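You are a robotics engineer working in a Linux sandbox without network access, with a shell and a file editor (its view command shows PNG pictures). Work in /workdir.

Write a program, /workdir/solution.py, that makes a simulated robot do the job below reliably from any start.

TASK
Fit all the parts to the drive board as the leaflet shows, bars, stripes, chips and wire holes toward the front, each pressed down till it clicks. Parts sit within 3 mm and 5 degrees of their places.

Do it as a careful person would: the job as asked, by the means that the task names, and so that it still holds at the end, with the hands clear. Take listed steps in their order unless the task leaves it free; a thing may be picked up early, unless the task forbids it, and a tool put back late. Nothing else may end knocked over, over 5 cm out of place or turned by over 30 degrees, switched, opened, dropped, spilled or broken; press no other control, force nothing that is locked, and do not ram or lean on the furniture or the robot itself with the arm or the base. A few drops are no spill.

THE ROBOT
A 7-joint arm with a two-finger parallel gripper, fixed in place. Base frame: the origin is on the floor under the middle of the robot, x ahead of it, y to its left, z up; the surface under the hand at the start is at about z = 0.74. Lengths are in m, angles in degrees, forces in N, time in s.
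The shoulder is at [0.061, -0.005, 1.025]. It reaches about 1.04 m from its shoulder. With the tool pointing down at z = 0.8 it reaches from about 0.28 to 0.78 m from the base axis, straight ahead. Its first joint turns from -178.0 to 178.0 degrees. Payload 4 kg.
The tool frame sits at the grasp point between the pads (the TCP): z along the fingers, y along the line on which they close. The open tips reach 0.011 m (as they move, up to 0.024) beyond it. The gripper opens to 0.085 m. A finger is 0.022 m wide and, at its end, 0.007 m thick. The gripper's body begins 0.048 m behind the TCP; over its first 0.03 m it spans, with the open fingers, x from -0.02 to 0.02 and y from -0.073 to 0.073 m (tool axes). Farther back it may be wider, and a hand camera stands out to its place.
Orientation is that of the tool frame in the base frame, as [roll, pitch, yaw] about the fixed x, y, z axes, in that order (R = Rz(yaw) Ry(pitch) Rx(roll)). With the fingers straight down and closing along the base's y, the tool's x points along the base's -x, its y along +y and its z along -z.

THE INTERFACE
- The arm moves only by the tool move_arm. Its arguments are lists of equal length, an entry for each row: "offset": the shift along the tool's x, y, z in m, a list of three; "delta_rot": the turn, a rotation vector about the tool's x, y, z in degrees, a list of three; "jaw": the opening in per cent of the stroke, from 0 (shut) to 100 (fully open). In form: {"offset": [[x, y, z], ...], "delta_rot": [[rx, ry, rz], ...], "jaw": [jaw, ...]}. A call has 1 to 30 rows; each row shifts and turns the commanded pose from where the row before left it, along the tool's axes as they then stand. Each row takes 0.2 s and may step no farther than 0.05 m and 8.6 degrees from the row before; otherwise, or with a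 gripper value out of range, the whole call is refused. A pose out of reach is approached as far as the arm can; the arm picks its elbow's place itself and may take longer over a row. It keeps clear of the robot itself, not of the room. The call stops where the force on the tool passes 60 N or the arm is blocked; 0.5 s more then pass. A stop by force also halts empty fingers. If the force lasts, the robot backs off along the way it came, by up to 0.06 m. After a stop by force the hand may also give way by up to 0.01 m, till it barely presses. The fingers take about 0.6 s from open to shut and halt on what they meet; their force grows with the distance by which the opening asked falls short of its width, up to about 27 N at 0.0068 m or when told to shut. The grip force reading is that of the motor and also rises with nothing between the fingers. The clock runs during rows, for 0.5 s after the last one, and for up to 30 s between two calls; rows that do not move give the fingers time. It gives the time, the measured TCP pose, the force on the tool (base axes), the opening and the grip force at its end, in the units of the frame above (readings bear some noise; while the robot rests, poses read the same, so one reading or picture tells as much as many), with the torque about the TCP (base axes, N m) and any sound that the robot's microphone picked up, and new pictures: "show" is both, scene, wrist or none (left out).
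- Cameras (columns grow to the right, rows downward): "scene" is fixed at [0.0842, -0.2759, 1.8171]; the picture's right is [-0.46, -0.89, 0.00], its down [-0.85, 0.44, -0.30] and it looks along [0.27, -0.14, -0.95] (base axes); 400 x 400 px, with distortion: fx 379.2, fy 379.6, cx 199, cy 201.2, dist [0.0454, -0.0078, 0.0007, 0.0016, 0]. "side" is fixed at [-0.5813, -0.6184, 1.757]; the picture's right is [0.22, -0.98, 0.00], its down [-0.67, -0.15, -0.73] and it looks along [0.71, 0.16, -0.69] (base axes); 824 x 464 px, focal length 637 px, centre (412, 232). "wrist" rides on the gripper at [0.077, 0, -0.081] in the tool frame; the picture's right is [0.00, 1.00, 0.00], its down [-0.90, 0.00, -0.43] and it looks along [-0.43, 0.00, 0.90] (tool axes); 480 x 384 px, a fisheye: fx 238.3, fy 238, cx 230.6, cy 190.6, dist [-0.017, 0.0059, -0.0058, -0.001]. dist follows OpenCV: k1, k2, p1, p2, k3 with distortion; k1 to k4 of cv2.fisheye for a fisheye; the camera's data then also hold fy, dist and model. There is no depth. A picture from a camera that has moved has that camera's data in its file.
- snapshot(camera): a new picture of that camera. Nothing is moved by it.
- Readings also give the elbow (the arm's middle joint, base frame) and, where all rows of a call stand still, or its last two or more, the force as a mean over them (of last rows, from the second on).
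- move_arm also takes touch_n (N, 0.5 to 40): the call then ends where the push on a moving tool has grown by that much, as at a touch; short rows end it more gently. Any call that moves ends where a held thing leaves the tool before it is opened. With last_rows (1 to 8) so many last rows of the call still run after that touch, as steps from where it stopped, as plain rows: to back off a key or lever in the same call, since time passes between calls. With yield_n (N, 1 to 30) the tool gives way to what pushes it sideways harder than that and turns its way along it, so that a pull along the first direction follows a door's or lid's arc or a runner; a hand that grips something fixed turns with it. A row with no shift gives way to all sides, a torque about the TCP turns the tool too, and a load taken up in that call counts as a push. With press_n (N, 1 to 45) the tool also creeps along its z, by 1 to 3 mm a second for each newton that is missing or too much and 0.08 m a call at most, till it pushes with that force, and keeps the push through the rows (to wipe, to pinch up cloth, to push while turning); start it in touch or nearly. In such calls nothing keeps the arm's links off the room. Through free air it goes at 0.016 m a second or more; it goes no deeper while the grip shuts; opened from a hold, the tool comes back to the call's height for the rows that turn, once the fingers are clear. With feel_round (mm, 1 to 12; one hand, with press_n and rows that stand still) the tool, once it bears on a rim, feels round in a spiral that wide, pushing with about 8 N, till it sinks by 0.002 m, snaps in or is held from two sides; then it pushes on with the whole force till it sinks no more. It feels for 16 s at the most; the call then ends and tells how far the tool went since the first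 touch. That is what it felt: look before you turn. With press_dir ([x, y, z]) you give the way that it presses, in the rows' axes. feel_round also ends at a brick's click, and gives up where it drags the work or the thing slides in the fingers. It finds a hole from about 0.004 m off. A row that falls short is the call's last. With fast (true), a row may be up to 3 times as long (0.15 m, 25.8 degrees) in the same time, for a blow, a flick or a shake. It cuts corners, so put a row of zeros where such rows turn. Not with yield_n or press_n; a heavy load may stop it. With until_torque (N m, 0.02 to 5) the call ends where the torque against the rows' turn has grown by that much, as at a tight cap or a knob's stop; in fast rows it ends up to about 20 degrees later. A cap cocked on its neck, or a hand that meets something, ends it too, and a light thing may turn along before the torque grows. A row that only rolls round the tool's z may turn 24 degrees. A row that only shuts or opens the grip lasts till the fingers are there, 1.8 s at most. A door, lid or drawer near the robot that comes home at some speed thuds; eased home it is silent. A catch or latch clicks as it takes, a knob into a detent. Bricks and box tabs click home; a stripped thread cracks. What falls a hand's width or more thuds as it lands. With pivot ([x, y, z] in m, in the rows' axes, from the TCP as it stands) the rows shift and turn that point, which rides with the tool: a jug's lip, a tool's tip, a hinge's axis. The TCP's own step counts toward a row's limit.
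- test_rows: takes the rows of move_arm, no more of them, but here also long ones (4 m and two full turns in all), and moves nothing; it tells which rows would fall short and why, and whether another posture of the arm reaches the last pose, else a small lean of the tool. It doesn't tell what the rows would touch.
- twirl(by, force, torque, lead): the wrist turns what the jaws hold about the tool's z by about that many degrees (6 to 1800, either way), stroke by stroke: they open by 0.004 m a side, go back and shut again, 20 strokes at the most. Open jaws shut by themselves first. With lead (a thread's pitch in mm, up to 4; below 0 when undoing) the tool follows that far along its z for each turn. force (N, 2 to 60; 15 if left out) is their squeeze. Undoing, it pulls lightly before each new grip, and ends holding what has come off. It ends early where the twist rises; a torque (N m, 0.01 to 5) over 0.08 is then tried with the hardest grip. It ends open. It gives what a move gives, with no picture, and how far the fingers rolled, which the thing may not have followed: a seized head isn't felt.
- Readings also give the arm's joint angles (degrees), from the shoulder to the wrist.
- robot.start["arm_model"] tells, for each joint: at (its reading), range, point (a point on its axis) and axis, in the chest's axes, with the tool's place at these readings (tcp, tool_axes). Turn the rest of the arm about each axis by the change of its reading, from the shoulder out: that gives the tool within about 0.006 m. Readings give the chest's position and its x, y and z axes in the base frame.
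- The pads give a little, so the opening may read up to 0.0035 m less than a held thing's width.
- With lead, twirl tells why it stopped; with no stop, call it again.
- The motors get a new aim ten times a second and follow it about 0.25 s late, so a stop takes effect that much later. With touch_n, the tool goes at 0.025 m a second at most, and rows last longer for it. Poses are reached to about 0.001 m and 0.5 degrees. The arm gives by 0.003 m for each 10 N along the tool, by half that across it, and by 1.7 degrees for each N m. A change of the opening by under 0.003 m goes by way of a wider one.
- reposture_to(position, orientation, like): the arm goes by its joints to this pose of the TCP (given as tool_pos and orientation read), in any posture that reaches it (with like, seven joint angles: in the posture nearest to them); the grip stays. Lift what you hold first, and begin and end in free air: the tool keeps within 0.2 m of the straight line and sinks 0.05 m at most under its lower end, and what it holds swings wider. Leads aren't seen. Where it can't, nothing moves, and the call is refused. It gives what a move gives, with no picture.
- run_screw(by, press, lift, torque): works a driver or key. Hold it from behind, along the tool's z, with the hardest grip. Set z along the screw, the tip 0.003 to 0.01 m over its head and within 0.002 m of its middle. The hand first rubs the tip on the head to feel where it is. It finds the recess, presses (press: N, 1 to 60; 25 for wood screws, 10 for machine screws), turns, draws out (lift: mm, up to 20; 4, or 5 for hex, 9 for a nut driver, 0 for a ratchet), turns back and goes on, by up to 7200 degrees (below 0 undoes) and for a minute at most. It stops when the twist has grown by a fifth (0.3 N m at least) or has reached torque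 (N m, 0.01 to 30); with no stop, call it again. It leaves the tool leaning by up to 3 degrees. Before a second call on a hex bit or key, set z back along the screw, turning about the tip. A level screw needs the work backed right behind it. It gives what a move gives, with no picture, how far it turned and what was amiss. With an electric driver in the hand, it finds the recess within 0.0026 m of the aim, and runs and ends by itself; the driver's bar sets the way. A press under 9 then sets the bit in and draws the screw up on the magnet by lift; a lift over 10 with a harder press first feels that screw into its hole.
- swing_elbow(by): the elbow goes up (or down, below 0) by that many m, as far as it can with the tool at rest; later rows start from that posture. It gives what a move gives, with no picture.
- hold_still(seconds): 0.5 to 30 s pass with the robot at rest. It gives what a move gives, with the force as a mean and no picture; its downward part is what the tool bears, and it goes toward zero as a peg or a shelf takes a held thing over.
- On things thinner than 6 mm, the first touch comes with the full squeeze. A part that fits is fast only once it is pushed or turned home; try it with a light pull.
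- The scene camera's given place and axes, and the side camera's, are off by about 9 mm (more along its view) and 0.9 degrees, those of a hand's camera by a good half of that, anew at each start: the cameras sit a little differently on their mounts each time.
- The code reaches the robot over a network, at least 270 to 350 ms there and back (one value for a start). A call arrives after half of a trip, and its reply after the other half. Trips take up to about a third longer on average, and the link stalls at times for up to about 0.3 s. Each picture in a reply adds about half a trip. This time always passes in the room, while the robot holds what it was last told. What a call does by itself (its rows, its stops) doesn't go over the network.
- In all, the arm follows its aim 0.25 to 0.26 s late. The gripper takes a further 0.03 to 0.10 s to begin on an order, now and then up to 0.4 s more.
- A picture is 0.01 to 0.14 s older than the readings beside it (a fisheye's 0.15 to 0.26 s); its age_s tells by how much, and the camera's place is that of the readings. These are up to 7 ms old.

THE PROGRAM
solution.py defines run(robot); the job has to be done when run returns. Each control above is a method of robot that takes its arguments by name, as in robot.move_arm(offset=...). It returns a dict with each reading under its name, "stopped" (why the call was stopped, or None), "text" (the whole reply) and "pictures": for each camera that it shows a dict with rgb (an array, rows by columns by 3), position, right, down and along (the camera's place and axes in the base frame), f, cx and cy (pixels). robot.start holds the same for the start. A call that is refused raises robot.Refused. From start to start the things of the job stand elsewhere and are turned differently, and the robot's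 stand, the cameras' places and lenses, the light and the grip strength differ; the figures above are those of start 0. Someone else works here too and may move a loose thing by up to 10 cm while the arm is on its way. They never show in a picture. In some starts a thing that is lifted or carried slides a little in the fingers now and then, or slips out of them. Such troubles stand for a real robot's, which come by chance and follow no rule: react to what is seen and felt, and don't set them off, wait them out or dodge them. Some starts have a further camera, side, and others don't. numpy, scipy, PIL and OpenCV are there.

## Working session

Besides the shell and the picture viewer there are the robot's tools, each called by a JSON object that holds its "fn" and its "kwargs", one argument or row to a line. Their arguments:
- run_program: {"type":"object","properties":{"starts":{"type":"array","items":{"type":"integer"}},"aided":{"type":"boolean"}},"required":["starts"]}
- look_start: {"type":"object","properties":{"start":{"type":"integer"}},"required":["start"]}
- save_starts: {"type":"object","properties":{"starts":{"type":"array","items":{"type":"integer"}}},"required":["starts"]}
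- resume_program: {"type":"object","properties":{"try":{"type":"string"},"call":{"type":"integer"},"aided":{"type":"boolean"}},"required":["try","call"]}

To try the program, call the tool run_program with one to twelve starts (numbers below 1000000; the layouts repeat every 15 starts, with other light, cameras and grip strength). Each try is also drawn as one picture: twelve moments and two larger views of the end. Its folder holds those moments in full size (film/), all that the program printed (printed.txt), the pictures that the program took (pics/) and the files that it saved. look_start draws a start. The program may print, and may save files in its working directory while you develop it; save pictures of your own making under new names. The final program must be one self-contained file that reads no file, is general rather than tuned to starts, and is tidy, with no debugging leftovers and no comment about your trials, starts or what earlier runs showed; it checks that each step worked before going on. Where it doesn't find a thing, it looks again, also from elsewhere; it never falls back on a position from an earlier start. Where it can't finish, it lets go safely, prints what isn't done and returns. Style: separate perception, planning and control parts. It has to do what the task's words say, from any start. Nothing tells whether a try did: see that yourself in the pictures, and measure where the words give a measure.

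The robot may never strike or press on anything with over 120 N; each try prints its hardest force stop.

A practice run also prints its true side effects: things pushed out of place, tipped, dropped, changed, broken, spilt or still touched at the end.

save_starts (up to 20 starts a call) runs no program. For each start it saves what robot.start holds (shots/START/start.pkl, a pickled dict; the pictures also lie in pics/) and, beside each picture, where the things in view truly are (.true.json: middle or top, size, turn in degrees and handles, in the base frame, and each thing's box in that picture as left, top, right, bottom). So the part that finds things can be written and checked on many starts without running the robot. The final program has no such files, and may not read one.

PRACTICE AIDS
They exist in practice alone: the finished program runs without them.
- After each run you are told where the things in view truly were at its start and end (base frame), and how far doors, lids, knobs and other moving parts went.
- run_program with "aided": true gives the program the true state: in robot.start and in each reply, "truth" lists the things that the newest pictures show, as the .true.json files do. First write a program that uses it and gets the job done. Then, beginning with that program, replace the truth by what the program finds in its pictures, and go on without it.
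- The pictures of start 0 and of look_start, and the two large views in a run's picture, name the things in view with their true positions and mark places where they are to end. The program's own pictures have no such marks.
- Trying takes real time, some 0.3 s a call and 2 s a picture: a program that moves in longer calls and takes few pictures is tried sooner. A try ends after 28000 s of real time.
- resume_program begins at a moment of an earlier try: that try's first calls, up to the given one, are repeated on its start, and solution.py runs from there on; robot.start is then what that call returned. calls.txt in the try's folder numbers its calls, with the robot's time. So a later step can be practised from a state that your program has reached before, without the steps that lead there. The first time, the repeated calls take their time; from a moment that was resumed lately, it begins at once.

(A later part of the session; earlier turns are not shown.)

```bash
cd /workdir; cat dev/src/85_job.py
```

```text
# =============================================================================
# Control: the job
# =============================================================================

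CLOSE, WIDE = 0.14, 0.27
TRIES_PER_PART = 14
HEAVIEST = 4.0
SURVEYS = [(WIDE, [(0.4, -0.17), (0.2, -0.19), (0, -0.19), (-0.2, -0.19), (-0.4, -0.17),
                   (-0.38, 0.08), (-0.19, 0.09), (0, 0.09), (0.19, 0.09), (0.38, 0.08)]),
           (0.22, [(0.48, 0.17), (0.28, 0.2), (0.1, 0.02), (-0.1, 0.02), (-0.28, 0.2), (-0.48, 0.13), (-0.48, -0.08),
                   (-0.29, -0.05), (-0.3, -0.27), (0, -0.27), (0.3, -0.27), (0.29, -0.05), (0.48, -0.08)])]


class Setback(Exception):
    """A step did not work out; the job looks again and goes on from what it then sees."""


class DeadEnd(Exception):
    """The job can't be finished."""


@dataclass
class Load:
    """The part in the hand, with its pose in the tool's frame and its width between the pads."""
    part: Sighting
    grip: np.ndarray
    width: float


class Job:
    def __init__(self, robot):
        self.robot, self.arm = robot, Arm(robot)
        self.kinematics = self.arm.kinematics
        self.camera = inverse(self.arm.pose) @ View(robot.start["pictures"]["wrist"]).given
        self.mount, self.gain = np.eye(4), np.ones(3)
        self.scene, self.load, self.failed_grasps = None, None, []

    # Moving and looking

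    def follow(self, goal, onward=None, jaw=None):
        """Goes to the goal over everything known, and sets the jaw while high above it.

        False if the arm's posture lets it not get there, or not onward.
        """
        arm = self.arm
        openings = [arm.opening] if jaw is None else np.linspace(arm.opening, jaw, 3)
        points = np.vstack([each for opening in openings for each in hand_points(round(opening, 3))])
        if self.load:
            points = np.vstack([points, carry(self.load.grip, self.load.part.kind.shape.corners)])
        for path in routes(self.kinematics, arm.aim, arm.joints, goal, self.scene.terrain(), points):
            if arm.can_follow(path + [goal if onward is None else onward]):
                arrived = arm.move(*path[:-1])
                if arrived and jaw not in (None, arm.jaw):
                    arm.set_jaw(jaw)
                arrived = arrived and arm.move(goal, step=0.02)
                self.check_load()
                if arm.stopped:
                    raise Setback(f"the arm was stopped on its way ({arm.stopped})")
                return arrived
        return False

    def rise(self):
        """Brings the hand high over the bench, by whichever way the joints allow."""
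        arm = self.arm
        if self.follow(self.kinematics.aloft(arm.aim)):
            return
        for by in (0.1 * Z, -0.05 * arm.aim[:3, 2], (self.kinematics.aloft(arm.aim) - arm.aim)[:3, 3], 0.1 * Z):
            if arm.pose[2, 3] < BENCH + 0.2:
                trace('rise', by / MM, arm.joints)  # DEV
                arm.shift(by, 0.02, touch_n=6)
        self.check_load()
        if arm.pose[2, 3] < BENCH + 0.15:
            raise Setback("the arm can't rise")

    def unwind(self, goal):
        """Brings the arm, high over the bench, into the best posture for the goal."""
        kinematics, arm = self.kinematics, self.arm
        trace('unwind', arm.joints, getattr(arm, 'tested', '')[:160])  # DEV
        self.rise()
        best = kinematics.posture(goal, arm.joints)
        for pose in kinematics.turning_poses(goal, arm.aim):
            swung = arm.swing(pose, kinematics.posture(pose, best))
            self.check_load()
            if swung:
                break

    def travel(self, goal, onward=None, jaw=None):
        arm = self.arm
        if abs(arm.joints[2]) > 65:
            arm.raise_elbow()
        if (self.kinematics.twisted(arm.joints) and not self.load) or not self.follow(goal, onward, jaw):
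            self.unwind(goal)
            if not self.follow(goal, onward, jaw):
                raise Setback("the arm finds no way to its goal")

    def check_load(self):
        if self.load and self.arm.opening < 0.5 * self.load.width:
            load, self.load = self.load, None
            load.part.pose = self.arm.pose @ load.grip
            trace('lost', self.arm.stopped, self.arm.pose[:3, 3], self.arm.opening / MM)  # DEV
            self.search(load.part)
            raise Setback(f"the {load.part.kind.name} slipped out of the fingers")

    def look(self):
        view = self.arm.look()
        view.pose, view.gain = view.given @ self.mount, self.gain
        balance(view, self.scene.board, self.scene.things())
        keep(view)  # DEV
        return view

    def look_at(self, point, distance, earlier=(), part=None, side=(0, 0, 0)):
        """A list with a picture of a point from a new side, which is empty if the camera can't get there."""
        things = self.scene.things(without=[part])
        for pose in viewpoints(self.kinematics, self.camera, point, distance, things, self.scene.terrain(),
                               self.arm.aim, earlier, side)[:3]:
            with contextlib.suppress(Setback):
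                self.travel(pose, jaw=STROKE)
                return [self.look()]
            trace('no view')  # DEV
        return []

    def sweep(self, distance, places):
        return [view for x, y in places for view in self.look_at(carry(self.scene.board, (x, y, 0.02)), distance)]

    # Finding things

    def measure_board(self):
        """Measures the board and the hand camera's mount from near by; returns the views if that has worked."""
        views = self.look_at(self.scene.board[:3, 3] + 0.03 * Z, 0.3)
        if not views:
            return []
        self.scene = Scene(locate_board(views[0], self.scene.board[:3, 3], 0.08)[0])
        for side, x in ((135, 0.07), (45, -0.07), (-45, 0.07), (-135, -0.07)):
            point = carry(self.scene.board, (x, 0, 0.03))
            for pose in steep_viewpoints(self.kinematics, self.camera, point, side)[:1]:
                with contextlib.suppress(Setback):
                    self.travel(pose)
                    views.append(self.look())
        board, mount, share = calibrate(views, self.scene.board, np.eye(4))
        trace('board', board[:3, 3] / MM, heading(board[:3, 0]), mount[:3, 3] / MM, rotvec(mount[:3, :3]), share)  # DEV
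        if share < 0.6:
            return []
        self.scene, self.mount, self.camera = Scene(board), mount, self.camera @ mount
        return views

    def find_board(self):
        """Finds and measures the board; while no picture shows it well, the arm swings aside for new ones."""
        pictures = self.robot.start["pictures"]
        for bearing in (-70, 35, -80, 50, -20):
            board, likeness = spot_board(pictures)
            trace('spot', board[:2, 3] / MM, heading(board[:3, 0]), float(likeness))  # DEV
            self.scene = Scene(board)
            views = self.measure_board() if likeness > 0.62 else []
            if views:
                return views
            with contextlib.suppress(Setback):
                self.travel(frame(pointing_down(bearing), turn(Z, bearing) @ (0.45, 0, BENCH + 0.33)))
            pictures = self.arm.pictures("both")
        raise DeadEnd("the board is not to be found")

    def survey(self):
        views = self.find_board() + self.sweep(*SURVEYS[0])
        self.scene.map_furniture(views)
        self.gain = np.median([view.gain for view in views], 0)
        self.update_parts(views)
        if self.scene.unseen():
            self.update_parts(views + self.sweep(*SURVEYS[1]))

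    def update_parts(self, views):
        """Forgets the parts that the views show to be gone, and adds those that were missing."""
        scene = self.scene
        for part in list(scene.loose):
            things = scene.things(without=[part])
            near = [view for view in views if np.linalg.norm(view.eye - part.middle) < 0.32]
            near = near and best_views(near, part.middle, things, 2)
            if near and not any(agreement(part.kind, part.pose, view, things).recognised for view in near):
                scene.loose.remove(part)
        missing = scene.unseen()
        if missing and views:
            scene.loose += find_parts(missing, views, scene.things(), scene.terrain())
        trace('parts', len(scene.loose), 'of', 19 - len(scene.fitted), 'sought', [k.name for k in missing][:4])  # DEV

    def look_round(self, point):
        """Brings the knowledge of the parts near a point up to date."""
        views = []
        for _ in range(3):
            views += self.look_at(np.array([*point[:2], BENCH + 0.02]), 0.23, views)
        self.update_parts(views)

    def search(self, part):
        """Looks round the place where a part has gone missing."""
        if part in self.scene.loose:
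            self.scene.loose.remove(part)
        self.look_round(part.middle)

    def candidates(self, kind):
        """The loose parts of a kind; the bench is searched, each time from nearer, if none is known."""
        for nearness, (distance, places) in itertools.product((1, 0.75), SURVEYS):
            if not self.scene.loose_of(kind):
                self.update_parts(self.sweep(nearness * distance, places))
        if not self.scene.loose_of(kind):
            raise DeadEnd(f"no {kind.name} is to be found")
        return self.scene.loose_of(kind)

    def refit(self, part, views):
        """Updates a part from close views, the newest last."""
        if not views:
            raise Setback(f"the camera can't get at the {part.kind.name}")
        sighting = track(part, views, self.scene.things(without=[part]), self.scene.terrain(without=[part]))
        trace('see', part.kind.name, len(views), describe(sighting, part, self.scene))  # DEV
        if sighting is None:
            self.search(part)
            raise Setback(f"the {part.kind.name} is not where it was")
        if sighting.recognised:
            vars(part).update(vars(sighting))
        return sighting

    def inspect(self, part):
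        """Close views of a part, till its pose is beyond doubt."""
        views = []
        for _ in range(5):
            views += self.look_at(part.middle, CLOSE, views, part, part.telling_side * bool(views))
            if self.refit(part, views).certain and len(views) > 1:
                break
        return views

    # Taking a part

    def reach_for(self, transfer, views):
        """Brings the open fingers round the part, after a last look from just above it."""
        arm, part = self.arm, transfer.part
        planned = part.pose @ transfer.grasp
        self.failed_grasps.append(planned)
        self.travel(planned @ frame(None, -0.048 * Z), planned, min(transfer.width + 2 * transfer.pick_gap, STROKE))
        views.append(self.look())
        seen = self.refit(part, views)
        tool = part.pose @ transfer.grasp
        distance, angle = apart(planned, tool)
        if distance > 3 * MM or angle > 6 or not seen.recognised:
            self.failed_grasps.pop()
            raise Setback(f"the {part.kind.name} lies otherwise than it seemed")
        arm.steer(tool @ frame(None, -0.036 * Z), 0.006)
        for depth, step in ((0.02, 0.005), (0.008, 0.004), (0, 0.002)):
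            if not arm.steer(tool @ frame(None, -depth * Z), step, touch_n=3):
                break
        trace('grasp', bool(arm.stopped), offset(arm.pose, tool, tool[:3, :3], np.zeros(3)), arm.force)  # DEV
        if apart(tool, arm.pose)[0] > 3.5 * MM:
            self.withdraw()
            self.look_round(part.middle)
            raise Setback(f"a finger touched something on the way to the {part.kind.name}")
        if arm.stopped:
            arm.shift(0.8 * MM * Z, 0.002)

    def grip(self, transfer, views):
        arm, part = self.arm, transfer.part
        self.reach_for(transfer, views)
        arm.set_jaw(0)
        trace('closed', round(arm.opening / MM, 1), transfer.width / MM, arm.force, arm.reply['gripper_force'])  # DEV
        if arm.opening < 0.5 * transfer.width or (not transfer.rough and abs(arm.opening - transfer.width) > 3.6 * MM):
            arm.set_jaw(max(arm.opening, transfer.width) + 2 * transfer.pick_gap)
            self.withdraw()
            raise Setback(f"the fingers missed the {part.kind.name}")
        grip = inverse(arm.pose) @ part.pose
        grip[:3, :3] = aligning(grip[:3, :3] @ transfer.grasp[:3, 1], Y) @ grip[:3, :3]
        grip[:3, 3] = carry(inverse(arm.pose) @ part.pose, transfer.grasp[:3, 3]) * (1, 0, 1) - grip[:3, :3] @ transfer.grasp[:3, 3]
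        self.scene.loose.remove(part)
        self.load = Load(part, grip, arm.opening if transfer.rough else transfer.width)

    def lift(self):
        """Raises the held part a little; False, with the part lowered again, if something hangs on it."""
        arm = self.arm
        arm.shift(0.008 * Z, 0.004)
        arm.rest(3)
        free = arm.force[2] > -HEAVIEST
        trace('lifted', round(arm.opening / MM, 1), arm.force, extra(arm.reply)[1:])  # DEV
        arm.shift((0.008 if free else -0.008) * Z, 0.004)
        arm.pops.clear()
        self.check_load()
        return free

    def work_loose(self, part):
        """Frees a part whose pins stick in a tray, by rocking it over one finger tip and then over the other."""
        arm, views = self.arm, self.inspect(part)
        if abs(part.pose[2, 2]) < 0.9:
            return
        transfer = upright_grasp(part, self.kinematics)
        self.grip(transfer, views)
        upright, terrain, points = arm.aim, self.scene.terrain(), np.vstack(hand_points(round(transfer.width, 3))[1:])
        for angle in sorted((4, -4), key=lambda each: -terrain.lowest(rocked(upright, transfer.width, 7 * each)[None], points, 6)[0]):
            arm.press(8)
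            for _ in range(7):
                arm.move(rocked(arm.aim, transfer.width, angle), step=0.003)
                arm.press(10)
            arm.relax()
            if self.lift():
                return
            arm.move(upright, step=0.003)
        self.let_go(transfer.pick_gap)

    def pick(self, transfer, views):
        self.grip(transfer, views)
        if not self.lift():
            self.let_go(transfer.pick_gap)
            self.work_loose(transfer.part)
            raise Setback(f"the {transfer.part.kind.name} was stuck")

    def withdraw(self):
        self.arm.shift(-0.03 * self.arm.aim[:3, 2], 0.01)

    def look_at_load(self):
        """Measures the part's place in the fingers anew, and returns the picture."""
        load, view = self.load, self.look()
        self.check_load()
        pose, share = locate_held(view, load.part.kind, view.tool @ load.grip, self.scene.things())
        if share > 0.45:
            load.grip = inverse(view.tool) @ pose
        return view

    # Putting a part down

    def release(self, gap):
        """Opens the fingers; the part is then a loose one."""
        load, self.load = self.load, None
        self.arm.relax()
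        load.part.pose = self.arm.pose @ load.grip
        self.scene.loose.append(load.part)
        self.arm.set_jaw(self.arm.opening + 2 * gap)

    def let_go(self, gap):
        self.release(gap)
        self.withdraw()

    def put_down(self, transfer):
        arm, load = self.arm, self.load
        tool = transfer.goal @ inverse(load.grip)
        self.travel(shifted(tool, 0.03 * Z), tool)
        if not transfer.rough:
            self.look_at_load()
        tool = transfer.goal @ inverse(load.grip)
        for height, step in ((0.016, 0.005), (0.004, 0.004), (-0.008, 0.0012)):
            if not arm.steer(shifted(tool, height * Z), step, touch_n=2):
                break
        trace('put', bool(arm.stopped), (arm.pose[:3, 3] - tool[:3, 3]) / MM, arm.force)  # DEV
        self.check_load()
        if arm.pose[2, 3] > tool[2, 3] + 0.012 and not transfer.rough:
            arm.shift(0.02 * Z, 0.006)
            self.scene.avoid(transfer.goal[:3, 3])
            raise Setback(f"something lies where the {load.part.kind.name} was to be put down")
        self.let_go(transfer.drop_gap)
        self.failed_grasps.clear()

    def put_aside(self):
        """Empties the hand on a free spot."""
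        load = self.load
        if load:
            load.part.pose = self.arm.pose @ load.grip
            self.put_down(way_down(self.scene, self.kinematics, load.part, load.grip, load.width))

    # Fitting a part

    def line_up(self, transfer, seat, twist):
        """Brings the pins just over their holes; returns the tool's pose with the part seated, and the gap to open by."""
        arm, load, kind = self.arm, self.load, seat.kind
        planned = transfer.goal @ inverse(load.grip)
        self.travel(shifted(planned, (kind.pin_length + 0.016) * Z), planned)
        view = self.look_at_load()
        things = [*self.scene.parts(), (kind.shape, view.tool @ load.grip)]
        board = fit_edges([view], BOARD, self.scene.board, (MM, MM, 0.2 * MM, 0.001, 0.001, 0.003), (3, 2, 1.5), things)[0]
        trace('board seen', offset(board, self.scene.board, np.eye(3), seat.pose[:3, 3]))  # DEV
        tool = board @ inverse(self.scene.board) @ transfer.goal @ frame(turn(Z, twist)) @ inverse(load.grip)
        gap = transfer.drop_gap
        distance, angle = apart(transfer.goal @ transfer.grasp, tool)
        if distance > 4 * MM or angle > 6 + abs(twist):
            (cost,), (gap,) = room_costs(self.scene.terrain(), tool[None], load.width)
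            if np.isinf(cost + self.kinematics.strains([tool])[0]):
                raise Setback(f"the {kind.name} has slid too far in the fingers")
        for height in (0.009, 0.003):
            if not arm.steer(shifted(tool, (kind.pin_length + height) * Z), 0.004, touch_n=4):
                break
        if arm.pose[2, 3] > tool[2, 3] + kind.pin_length + 0.006:
            arm.shift(0.015 * Z, 0.006)
            self.put_aside()
            self.look_round(tool[:3, 3])
            raise Setback(f"something is in the way of the {kind.name}")
        return tool, gap

    def insert(self, transfer, seat):
        """Sets the held part into its socket, presses it till it clicks and lets go."""
        arm, kind = self.arm, seat.kind
        for spiral, twist in ((3, 0), (5, 7), (6, -7)):
            tool, gap = self.line_up(transfer, seat, twist if kind is CAN else 0)
            arm.clicked = False
            arm.steer(tool, 0.0015, touch_n=4)
            touch = arm.pose[2, 3]
            trace('down', bool(arm.stopped), offset(arm.pose, tool, np.eye(3), np.zeros(3)), arm.force, arm.clicked)  # DEV
            if not arm.clicked:
                arm.press(18, feel_round=spiral)
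                trace('pressed', (arm.stopped or '')[15:50], (arm.pose[:3, 3] - tool[:3, 3]) / MM, arm.force, arm.clicked, extra(arm.reply)[1:])  # DEV
            self.check_load()
            sunk = arm.pose[2, 3] < max(tool[2, 3] + 0.5 * kind.pin_length, touch - 0.6 * kind.pin_length)
            aside = np.hypot(*(arm.pose - tool)[:2, 3])
            if sunk and aside < (spiral + 2) * MM:
                arm.press_till_click(22)
            if arm.clicked or (sunk and aside < 3 * MM):
                self.release(gap)
                arm.shift(0.03 * Z, 0.006)
                trace('left', arm.force, arm.clicked)  # DEV
                if not arm.clicked:
                    arm.pops.clear()
                    raise Setback(f"the {kind.name} has not clicked")
                return
            arm.relax()
            arm.shift((touch + 0.006 - arm.pose[2, 3]) * Z, 0.006)
        raise Setback(f"the {kind.name} does not go into its socket")

    def press_home(self, part, seat):
        """Presses with the shut fingers on a part that stands in its socket; False if it doesn't click."""
        arm = self.arm
        top = carry(self.scene.board @ seat.pose, (0, 0, seat.kind.height))
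        tool = pressing_pose(self.scene, self.kinematics, top)
        self.travel(shifted(tool, (seat.kind.pin_length + 0.012) * Z), tool, jaw=0)
        arm.clicked = False
        arm.steer(shifted(tool, (seat.kind.pin_length + 0.003) * Z), 0.004, touch_n=4)
        arm.steer(shifted(tool, -0.003 * Z), 0.002, touch_n=4)
        arm.press_till_click(22)
        trace('home', (arm.pose[:3, 3] - tool[:3, 3]) / MM, arm.force, arm.clicked)  # DEV
        arm.relax()
        arm.shift(0.025 * Z, 0.006)
        return arm.clicked

    def confirm(self, part, seat):
        """Counts a part that has clicked as fitted, unless pictures show beyond doubt that it sits wrongly."""
        scene = self.scene
        part.pose = min(seat_poses(scene, seat), key=lambda pose: apart(pose, part.pose)[1])
        views = [self.look()]
        for looks_left in (3, 2, 1, 0):
            seen = fit_part(part.kind, views, part.middle, scene.things(without=[part]), scene.terrain(without=[part]), part.pose)
            trace('confirm', describe(seen, part, scene))  # DEV
            wrong = seen.certain and not stands_in(scene, seat, seen.pose)
            if not looks_left or not (wrong or (part.kind.reversible and not seen.certain)):
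                break
            views += self.look_at(part.middle, CLOSE, views, part, seen.telling_side)
        if wrong:
            part.pose = seen.pose
            raise Setback(f"the {part.kind.name} sits wrongly")
        scene.loose.remove(part)
        scene.fitted.append(seat)

    def heed_pops(self):
        """Takes the fitted part that was nearest to each pop for a loose one again."""
        scene = self.scene
        while self.arm.pops:
            place = self.arm.pops.pop()
            for seat in sorted(scene.fitted, key=lambda each: np.linalg.norm(carry(scene.board, each.pose[:3, 3]) - place))[:1]:
                trace('popped', seat.kind.name)  # DEV
                scene.fitted.remove(seat)
                scene.loose.append(Sighting(seat.kind, scene.board @ seat.pose, 0, 0, 0))

    # The job as a whole

    def planner(self, part, seat):
        return Planner(self.scene, self.kinematics, part, seat, self.failed_grasps)

    def choose(self, seat):
        """The loose part that stands in the seat's socket, or else the easiest one to bring there."""
        parts = self.candidates(seat.kind)
        parts = [part for part in parts if seat_error(self.scene, seat, part.pose)[0] < 0.01] or parts
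        return parts[0] if len(parts) == 1 else min(parts, key=lambda part: self.planner(part, seat).best().cost)

    def advance(self, seat):
        """One step toward filling a seat: a press on a part that stands in it, or a move of one part."""
        self.put_aside()
        part = self.choose(seat)
        views = self.inspect(part)
        if stands_in(self.scene, seat, part.pose):
            if self.press_home(part, seat):
                return self.confirm(part, seat)
            views = self.inspect(part)
        transfer = self.planner(part, seat).best()
        if np.isinf(transfer.cost):
            other = obstacle(self.scene, self.kinematics, part, seat)
            if other is None:
                self.search(part)
                raise Setback(f"there is no way to take the {part.kind.name}")
            views = self.inspect(other)
            transfer = self.planner(other, seat).aside()
            if np.isinf(transfer.cost):
                raise Setback(f"the {other.kind.name} can't be moved out of the way")
        trace('plan', describe_transfer(transfer))  # DEV
        self.pick(transfer, views)
        if transfer.final:
            self.insert(transfer, seat)
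            self.confirm(part, seat)
        else:
            self.put_down(transfer)

    def fit(self, seat):
        """Brings a part into its seat, with as many moves and new tries as that takes, up to a limit."""
        self.failed_grasps.clear()
        for _ in range(TRIES_PER_PART):
            try:
                self.advance(seat)
            except Setback as setback:
                print(f"Setback: {setback}.")
            if seat in self.scene.fitted:
                return
        raise DeadEnd(f"the {seat.kind.name} could not be fitted")

    def assemble(self):
        """Fills the seats in the leaflet's order, and again those whose part has come out."""
        for _ in range(2 * len(LEAFLET_ORDER)):
            for seat in self.scene.empty_seats()[:1]:
                self.fit(seat)
                self.heed_pops()

    def finish(self):
        """Empties the hand and takes it clear."""
        for _ in range(3):
            with contextlib.suppress(Setback):
                self.put_aside()
                self.rise()
                return


def run(robot):
    job = Job(robot)
    try:
        job.survey()
        job.assemble()
    except DeadEnd as reason:
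        print(f"Stopped: {reason}.")
    finally:
        job.finish()
    missing = [seat.kind.name for seat in job.scene.empty_seats()]
    print(f"Not fitted: {', '.join(missing)}." if missing else "All parts are fitted.")
```

```bash
cd /workdir; cat dev/src/70_grasps.py dev/src/75_routes.py
```

```text
# =============================================================================
# Planning: grasps and regrasps
# =============================================================================

PAD_HALF = 11 * MM
STEEPEST_LEAN = 62
ROOM = [(6 * MM, 3, 0.0), (4 * MM, 2, 0.4), (2.5 * MM, 2, 0.9), (2 * MM, 1, 2.0)]  # gap, margin (mm), cost
REGRASP_COST, PINCH_COST = 3.0, 3.0


@functools.lru_cache(256)
def hand_points(opening):
    """Points on the fingers, on the rest of the gripper, and on the camera and the wrist."""
    solids = hand_shape(opening).solids
    slim = [solids[index] for index in (0, 1, 2, 7)]
    fingers, gripper = Shape(slim, spacing=4), Shape([solid for solid in solids if solid not in slim], spacing=14)
    return [np.float32(np.vstack(points)) for points in (
        (fingers.corners, fingers.edges[0]), (gripper.corners, gripper.edges[0]), (WRIST.corners, WRIST.edges[0]))]


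def contact(points, areas, pads):
    """For pads (side, depth) that close along -y: where each meets the points; the patch's area, middle and radius."""
    outside = np.maximum(np.abs(points[:, 0] - pads[:, :1]) - PAD_HALF, points[:, 2] - pads[:, 1:])
    level = np.where(outside < 1.5 * MM, points[:, 1], -1).max(1)
    under = (outside < -0.7 * MM) & (points[:, 2] - pads[:, 1:] > -0.035) & (points[:, 1] > level[:, None] - 0.4 * MM)
    weights = under * areas
    area = weights.sum(1) + 1e-12
    middle = weights @ points[:, ::2] / area[:, None]
    spread = weights @ np.sum(points[:, ::2] ** 2, 1) / area - np.sum(middle ** 2, 1)
    return level, area, middle, np.sqrt(np.maximum(spread, 1e-12))


@functools.lru_cache
def skin(shape):
    """Close points on the shape's faces, with their normals and areas."""
    return shape.surface(1.1 * MM)[:3]


class Grasps:
    """Ways of holding a kind of part: tool poses in its frame, with widths and weaknesses.

    Each comes with its lever: how strongly a push along the pins would twist the part in
    the fingers. Rough grasps may pinch edges and pins; they only serve to shift a part.
    """

    PADS = np.array(list(itertools.product(range(-16, 17, 4), np.arange(-12, 16, 1.5)))) * MM

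    def __init__(self, kind, directions, rough=False):
        self.kind, self.rough = kind, rough
        rows = [row for closing, approach in directions
                for row in self.along(np.stack([np.cross(closing, approach), closing, approach], 1))]
        self.poses, self.widths, self.weaknesses, self.levers = map(np.array, zip(*rows))
        self.families = np.unique(self.poses[:, :3, :3].round(3) + 0.0, axis=0, return_inverse=True)[1].ravel()

    def along(self, axes):
        """The useful grasps with the tool's axes as given, and with the tool turned half round."""
        points, normals, areas = skin(self.kind.shape)
        points, facing, sides = (points - self.kind.hub) @ axes, normals @ axes[:, 1], []
        for side in (1, -1):
            near = side * facing > 0.3
            bearing = areas * (self.rough | (side * facing > 0.98))
            sides.append(contact(points[near] * (1, side, 1), bearing[near], self.PADS))
        level, area, middle, radius = map(np.array, zip(*sides))
        skew, off_centre = np.linalg.norm([middle[0] - middle[1], middle.mean(0)], axis=-1)
        if self.rough:
            radius = radius.max(0) + MM
            weakness = 3 * MM / radius + 3 * MM ** 2 / area.min(0) + (skew / (radius + 0.2 * level.sum(0))) ** 2
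            weakness += 0.2 * (off_centre / radius) ** 2
        else:
            radius = radius.min(0)
            weakness = 4 * MM / radius + 25 * MM ** 2 / area.min(0) + (skew ** 2 + 0.1 * off_centre ** 2) / radius ** 2
        weakness += np.abs(self.PADS[:, 0]) / 0.06
        deepest = np.where(weakness < 7, weakness, np.inf).reshape(9, -1)
        better = deepest < np.minimum.accumulate(np.c_[np.full(9, np.inf), deepest[:, :-1]], 1) - 0.05
        rows = []
        for index in np.flatnonzero(better):
            (side, depth), width = self.PADS[index], level[:, index].sum()
            origin = self.kind.hub + axes @ (side, level[0, index] - width / 2, depth - finger_reach(width))
            centre = self.kind.hub + axes[:, ::2] @ middle[:, index].mean(0)
            lever = abs(centre @ np.cross(axes[:, 1], Z)) / radius[index]
            rows += [(frame(axes * flip, origin), round(width, 3), weakness[index], lever) for flip in (1, (-1, -1, 1))]
        return rows


@functools.lru_cache
def firm_grasps(kind):
    """Grasps across two flat faces."""
    axes = turns(Z, np.arange(0, 180, 15)) @ X if kind is CAN else (X, Y)
    return Grasps(kind, [(closing, approach) for closing in axes for approach in turns(closing, np.arange(0, 360, 7.5)) @ Z])


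def rough_grasps(part):
    """Level pinches from all sides of the part as it lies."""
    back = part.pose[:3, :3].T
    return Grasps(part.kind, [(back @ closing, back @ approach) for closing in turns(Z, np.arange(0, 180, 7.5)) @ X
                              for approach in turns(closing, np.arange(-60, 61, 15)) @ -Z], rough=True)


def fingers_fit(terrain, tools, width, gap, margin):
    """Whether the fingers have room to come along the tool's axis with a gap to the part, and to close."""
    closed, opened = hand_points(width)[0], hand_points(round(width + 2 * gap, 3))[0]
    fits = np.ones(len(tools), bool)
    for points in (closed[:16], closed, opened, opened - 0.012 * Z):
        fits[fits] = terrain.lowest(tools[fits], points, margin) > 0.9 * MM
    return fits


def room_costs(terrain, tools, width):
    """What the lack of room round the hand costs at each tool pose (infinity: none), and the gap to open by."""
    costs, gaps = np.full(len(tools), np.inf), np.zeros(len(tools))
    _, gripper, wrist = hand_points(round(width + 2 * ROOM[0][0], 3))
    index = np.arange(len(tools))
    for gap, margin, cost in ROOM:
        fits = fingers_fit(terrain, tools[index], width, gap, margin)
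        clear = index[fits]
        clear = clear[terrain.lowest(tools[clear], wrist, 14) > 8 * MM]
        clear = clear[terrain.lowest(tools[clear], gripper, 6) > 5 * MM]
        costs[clear], gaps[clear] = cost, gap
        index = index[~fits]
    return costs, gaps


def grasp_costs(grasps, pose, terrain, kinematics):
    """What each grasp costs with the part at the pose (infinity: impossible), and the gap to open by."""
    costs, gaps = np.full(len(grasps.poses), np.inf), np.zeros(len(grasps.poses))
    _, skew, down = (pose[2, :3] @ grasps.poses[:, :3, :3]).T
    lean = np.degrees(np.arccos(np.clip(-down, -1, 1)))
    index = np.flatnonzero((lean < STEEPEST_LEAN) & (np.abs(skew) < 0.8))
    _, first, family = np.unique(grasps.families[index], return_index=True, return_inverse=True)
    strain = np.full(len(costs), np.inf)
    tools = pose @ grasps.poses[index[first]]
    strain[index] = np.maximum(kinematics.strains(tools), kinematics.strains(frame(None, 0.06 * Z) @ tools))[family]
    for width in np.unique(grasps.widths[index]):
        index = np.flatnonzero(np.isfinite(strain) & (grasps.widths == width))
        costs[index], gaps[index] = room_costs(terrain, pose @ grasps.poses[index], width)
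    return costs + 0.6 * strain + 0.7 * (lean / 60) ** 2 + 3 * skew ** 2, gaps


@dataclass
class Transfer:
    """One move of a part: the grasp (the tool in the part's frame), where it goes, and the gaps at both ends."""
    part: Sighting
    grasp: np.ndarray
    width: float
    rough: bool
    goal: np.ndarray
    final: bool
    pick_gap: float
    drop_gap: float
    cost: float


def seat_poses(scene, seat):
    pose = scene.board @ seat.pose
    return [pose, pose @ HALF_TURN] if seat.kind.symmetric else [pose]


def seat_error(scene, seat, pose):
    """How far a part's underside is beside and above its seat, and by how much the part is turned."""
    error = min((inverse(goal) @ pose for goal in seat_poses(scene, seat)), key=lambda each: -np.trace(each))
    return np.hypot(*error[:2, 3]), error[2, 3], apart(error, np.eye(4))[1]


def stands_in(scene, seat, pose):
    """Whether a part is the right way round and has its pins in the socket."""
    aside, above, angle = seat_error(scene, seat, pose)
    return aside < 3 * MM and -3 * MM < above < 0.8 * seat.kind.pin_length and angle < 20


def seat_covered(terrain, seat):
    """Whether something lies where the part's body is to go."""
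    footprint = plane_grid(*(seat.kind.shape.high[:2] - MM), 2 * MM)
    return terrain.clearance(carry(terrain.board @ seat.pose, footprint)).min() < -5 * MM


def pressing_pose(scene, kinematics, top):
    """The easiest pose of the tool with the tips of the shut fingers on a point."""
    tools = np.array([frame(pointing_down(around), top + finger_reach(0) * Z) for around in range(0, 360, 15)])
    room = scene.terrain().lowest(frame(None, 8 * MM * Z) @ tools, np.vstack(hand_points(0)), 3)
    return tools[np.argmin(np.minimum(kinematics.strains(tools), 50) - np.minimum(room, 5 * MM) / MM)]


def upright_grasp(part, kinematics):
    """The transfer, to nowhere, that takes a standing part from above with the finger tips on the ground."""
    body = part.kind.solids[0].corners
    width, ground = np.ptp(body[:, 1]), carry(part.pose, body)[:, 2].min()
    tools = [frame(pointing_down(heading(part.pose[:3, 0]) + around), (*part.middle[:2], ground + finger_reach(width)))
             for around in (0, 180)]
    grasp = inverse(part.pose) @ tools[kinematics.strains(tools).argmin()]
    return Transfer(part, grasp, width, False, part.pose, False, 4 * MM, 4 * MM, 0)


def rocked(tool, width, angle):
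    """The tool tipped sideways over the outer edge of a finger tip."""
    edge = carry(tool, (0, np.sign(angle) * (width / 2 + 7.5 * MM), finger_reach(width)))
    return nudged(tool, np.r_[0, 0, 0, np.radians(angle) * tool[:3, 0]], edge)


def free_spot(scene, terrain, kinematics):
    """A place on the bare bench with room round it and within easy reach."""
    grid = carry(scene.board, plane_grid(*MAP_HALF, MAP_CELL))
    room = ndimage.distance_transform_edt(terrain.clearance(grid, 3) > -MM) * MAP_CELL
    room = np.minimum(room, ndimage.distance_transform_edt(scene.bare) * MAP_CELL + 0.06)
    merit = np.minimum(room, 0.11) - 0.25 * np.abs(np.linalg.norm((grid - kinematics.shoulder)[..., :2], axis=-1) - 0.47)
    return grid[np.unravel_index(np.where(scene.bare, merit, -np.inf).argmax(), merit.shape)]


def perches(part, scene, terrain, kinematics, turned_over):
    """Poses in which the part can be put down to take it anew: as it lies, or also on its other sides."""
    kind = part.kind
    spot = free_spot(scene, terrain, kinematics)
    rotations = [part.pose[:3, :3]]
    if turned_over:
        rotations += [aligning(up, Z) for up, tipping in kind.rests if (tipping > 10 or up @ X > 0.99) and up @ Z > -0.5]
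    poses = [settled(kind, frame(rotation, spot - rotation @ kind.hub), terrain) for rotation in rotations]
    poses = [pose for number, pose in enumerate(poses) if not number or pose[2, :3] @ poses[0][2, :3] < 0.999]
    if kind is CAN and turned_over:
        pockets = [carry(scene.trays[side], np.array([x, y, TRAY_TOP]) * MM) for side in scene.trays
                   for x, y, *size in TRAY_POCKETS[side] if 16 < min(size) and max(size) < 20]
        ring = 0.018 * turns(Z, np.arange(0, 360, 30)) @ X
        poses += [frame(None, pocket) for pocket in pockets if terrain.clearance(pocket + ring, 4).min() > -MM]
    return [nudged(pose, np.radians([0, 0, 0, 0, 0, yaw]), carry(pose, kind.hub))
            for pose in poses for yaw in range(0, 360, 30)]


class Planner:
    """Finds the first move of the cheapest way to bring a part to its seat."""

    def __init__(self, scene, kinematics, part, seat, failed=()):
        self.scene, self.kinematics, self.part, self.failed = scene, kinematics, part, failed
        self.terrain = scene.terrain(without=[part])
        self.grasps = firm_grasps(part.kind)
        self.seats = seat_poses(scene, seat)
        costs, self.seat_gaps = self.table(self.grasps, self.seats)
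        lean = np.arccos(np.clip(-self.grasps.poses[:, 2, 2], -1, 1))
        self.seat_costs = costs + 0.5 * self.grasps.levers ** 2 + lean ** 2 + (np.inf if seat_covered(self.terrain, seat) else 0)

    def table(self, grasps, poses):
        """The costs and the gaps, with a row for each pose of the part and a column for each grasp."""
        return np.stack([np.float32(grasp_costs(grasps, pose, self.terrain, self.kinematics)) for pose in poses], 1)

    def cheapest(self, grasps, goals, costs, gaps, final):
        picks, pick_gaps = grasp_costs(grasps, self.part.pose, self.terrain, self.kinematics)
        for tool in self.failed:
            picks += 2 * (np.einsum("nij,ij->n", (self.part.pose @ grasps.poses)[:, :3, :3], tool[:3, :3]) > 2.9)
        totals = picks + grasps.weaknesses + costs
        goal, index = np.unravel_index(totals.argmin(), totals.shape)
        return Transfer(self.part, grasps.poses[index], grasps.widths[index], grasps.rough, goals[goal], final,
                        pick_gaps[index], gaps[goal, index], totals[goal, index])

    def direct(self):
        return self.cheapest(self.grasps, self.seats, self.seat_costs, self.seat_gaps, True)

    def by_perch(self):
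        goals = perches(self.part, self.scene, self.terrain, self.kinematics, turned_over=True)
        places, gaps = self.table(self.grasps, goals)
        ahead = self.seat_costs.min(0)
        for _ in range(3):
            self.onward = REGRASP_COST + (places + self.grasps.weaknesses + ahead).min(1, keepdims=True)
            ahead = np.minimum(ahead, (places + self.onward).min(0))
        return self.cheapest(self.grasps, goals, places + self.onward, gaps, False)

    def by_pinch(self):
        grasps = rough_grasps(self.part)
        goals = perches(self.part, self.scene, self.terrain, self.kinematics, turned_over=False)
        places, gaps = self.table(grasps, goals)
        return self.cheapest(grasps, goals, places + self.onward[:len(goals)] + PINCH_COST, gaps, False)

    def aside(self):
        """The best transfer to the free spot, wherever the part is to go later."""
        self.onward = np.zeros((12, 1))
        goals = perches(self.part, self.scene, self.terrain, self.kinematics, turned_over=False)
        transfer = self.cheapest(self.grasps, goals, *self.table(self.grasps, goals), False)
        return transfer if transfer.cost < PINCH_COST + 4 else min(transfer, self.by_pinch(), key=lambda each: each.cost)

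    def best(self):
        """The best transfer; its cost is infinite if there is none."""
        transfer = self.direct()
        if transfer.cost > REGRASP_COST + 3:
            transfer = min(transfer, self.by_perch(), key=lambda each: each.cost)
            if transfer.cost > self.onward.min() + PINCH_COST + 2:
                transfer = min(transfer, self.by_pinch(), key=lambda each: each.cost)
        return transfer


def obstacle(scene, kinematics, part, seat):
    """The loose part that is best moved to get at this part or at its seat, or None."""
    places = np.array([part.middle, (scene.board @ seat.pose)[:3, 3]])
    others = {other: np.linalg.norm(places - other.middle, axis=1).min() for other in scene.loose if other is not part}
    movable = [other for other in sorted(others, key=others.get)[:4]
               if others[other] < 0.13 and np.isfinite(Planner(scene, kinematics, other, seat).aside().cost)]
    for other in movable:
        without = dataclasses.replace(scene, loose=[each for each in scene.loose if each is not other])
        if np.isfinite(Planner(without, kinematics, part, seat).best().cost):
            return other
    return movable[0] if movable else None


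def way_down(scene, kinematics, part, grip, width):
    """The transfer that puts a held part on the free spot with the least trouble."""
    terrain = scene.terrain()
    goals = np.array(perches(part, scene, terrain, kinematics, turned_over=True))
    tools = goals @ inverse(grip)
    lack = [np.maximum(MM - terrain.lowest(tools, points, 5), 0) for points in hand_points(round(width, 3))]
    costs = np.minimum(kinematics.strains(tools), 50) + sum(lack) / MM + 3 * (1 + tools[:, 2, 2])
    return Transfer(part, inverse(grip), width, True, goals[costs.argmin()], False, 0, ROOM[0][0], costs.min())


# =============================================================================
# Planning: routes and viewpoints
# =============================================================================

HEADROOM = 0.018


def raised(path, terrain, points):
    """The path lifted, without dips, till the points that ride with the tool pass well over the terrain."""
    heights = ndimage.maximum_filter1d(path[:, 2, 3] + np.maximum(HEADROOM - terrain.lowest(path, points, 20), 0), 5)
    path = path.copy()
    path[:, 2, 3] = np.minimum(np.maximum.accumulate(heights), np.maximum.accumulate(heights[::-1])[::-1])
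    return path[::2]


def routes(kinematics, start, joints, goal, terrain, points):
    """Paths that rise, cross over and come down to the goal, the easiest first."""
    twist = kinematics.twist(joints, kinematics.posture(goal, joints))
    for roll in (twist, twist - np.copysign(360, twist)):
        paths = [raised(kinematics.arc(start, goal, roll, inward), terrain, points) for inward in (0, 0.08, 0.18)]
        paths.sort(key=lambda path: 0.005 * len(path) + path[:, 2, 3].max() + 0.3 * np.isinf(kinematics.strains(path)).mean())
        yield from ([path[0], *path, path[-1], goal] for path in paths)


def steep_viewpoints(kinematics, camera, point, side):
    """Easy tool poses from which the hand camera, turned to a side, looks down on a point."""
    rotations = [pointing_down(heading(point - kinematics.shoulder) + side, pitch) for pitch in (10, 0, 20, -10)]
    poses = [frame(each, point - each @ (camera[:3, 3] + 0.19 * camera[:3, 2])) for each in rotations]
    return [pose for pose, strain in zip(poses, kinematics.strains(poses)) if strain < 2]


def viewpoints(kinematics, camera, point, distance, things, terrain, tool, earlier, side):
    """Tool poses from which the hand camera looks at a point, the best first.

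    Sights from the given side, and those that differ from the earlier views, are preferred.
    """
    outward = heading(point - kinematics.shoulder)
    rotations = [pointing_down(outward + yaw, pitch) for yaw in range(-150, 151, 30) for pitch in range(-20, 61, 10)]
    poses = np.array([frame(rotation, point - rotation @ (camera[:3, 3] + distance * farther * camera[:3, 2]))
                      for farther in (1, 1.25, 1.6, 2) for rotation in rotations])
    eyes = (poses @ camera)[:, :3, 3]
    sights = unit(eyes - point)
    costs = 0.5 * kinematics.strains(poses) + 2.5 * np.log(np.linalg.norm(eyes - point, axis=1) / distance)
    costs += [apart(pose, tool)[1] / 150 for pose in poses] + 1.5 * np.abs(sights[:, 2] - (0.8 if earlier else 0.93))
    costs -= 3 * np.clip(sights @ side, 0, 0.7)
    costs[terrain.lowest(poses, np.vstack(hand_points(STROKE)), 20) < HEADROOM] = np.inf
    for view in earlier:
        costs += 3 * np.maximum(0.9 - np.linalg.norm(sights - unit(view.eye - point), axis=1), 0)
    cloud = point + 0.012 * sphere_points(8) * (1, 1, 0.3)
    hidden = [shape.blocks(carry(inverse(pose), cloud), sights[:, None] @ pose[:3, :3]) for shape, pose in things]
    costs += 4 * np.any(hidden, 0).mean(1)
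    return [poses[index] for index in np.argsort(costs)[:6] if np.isfinite(costs[index])]
```

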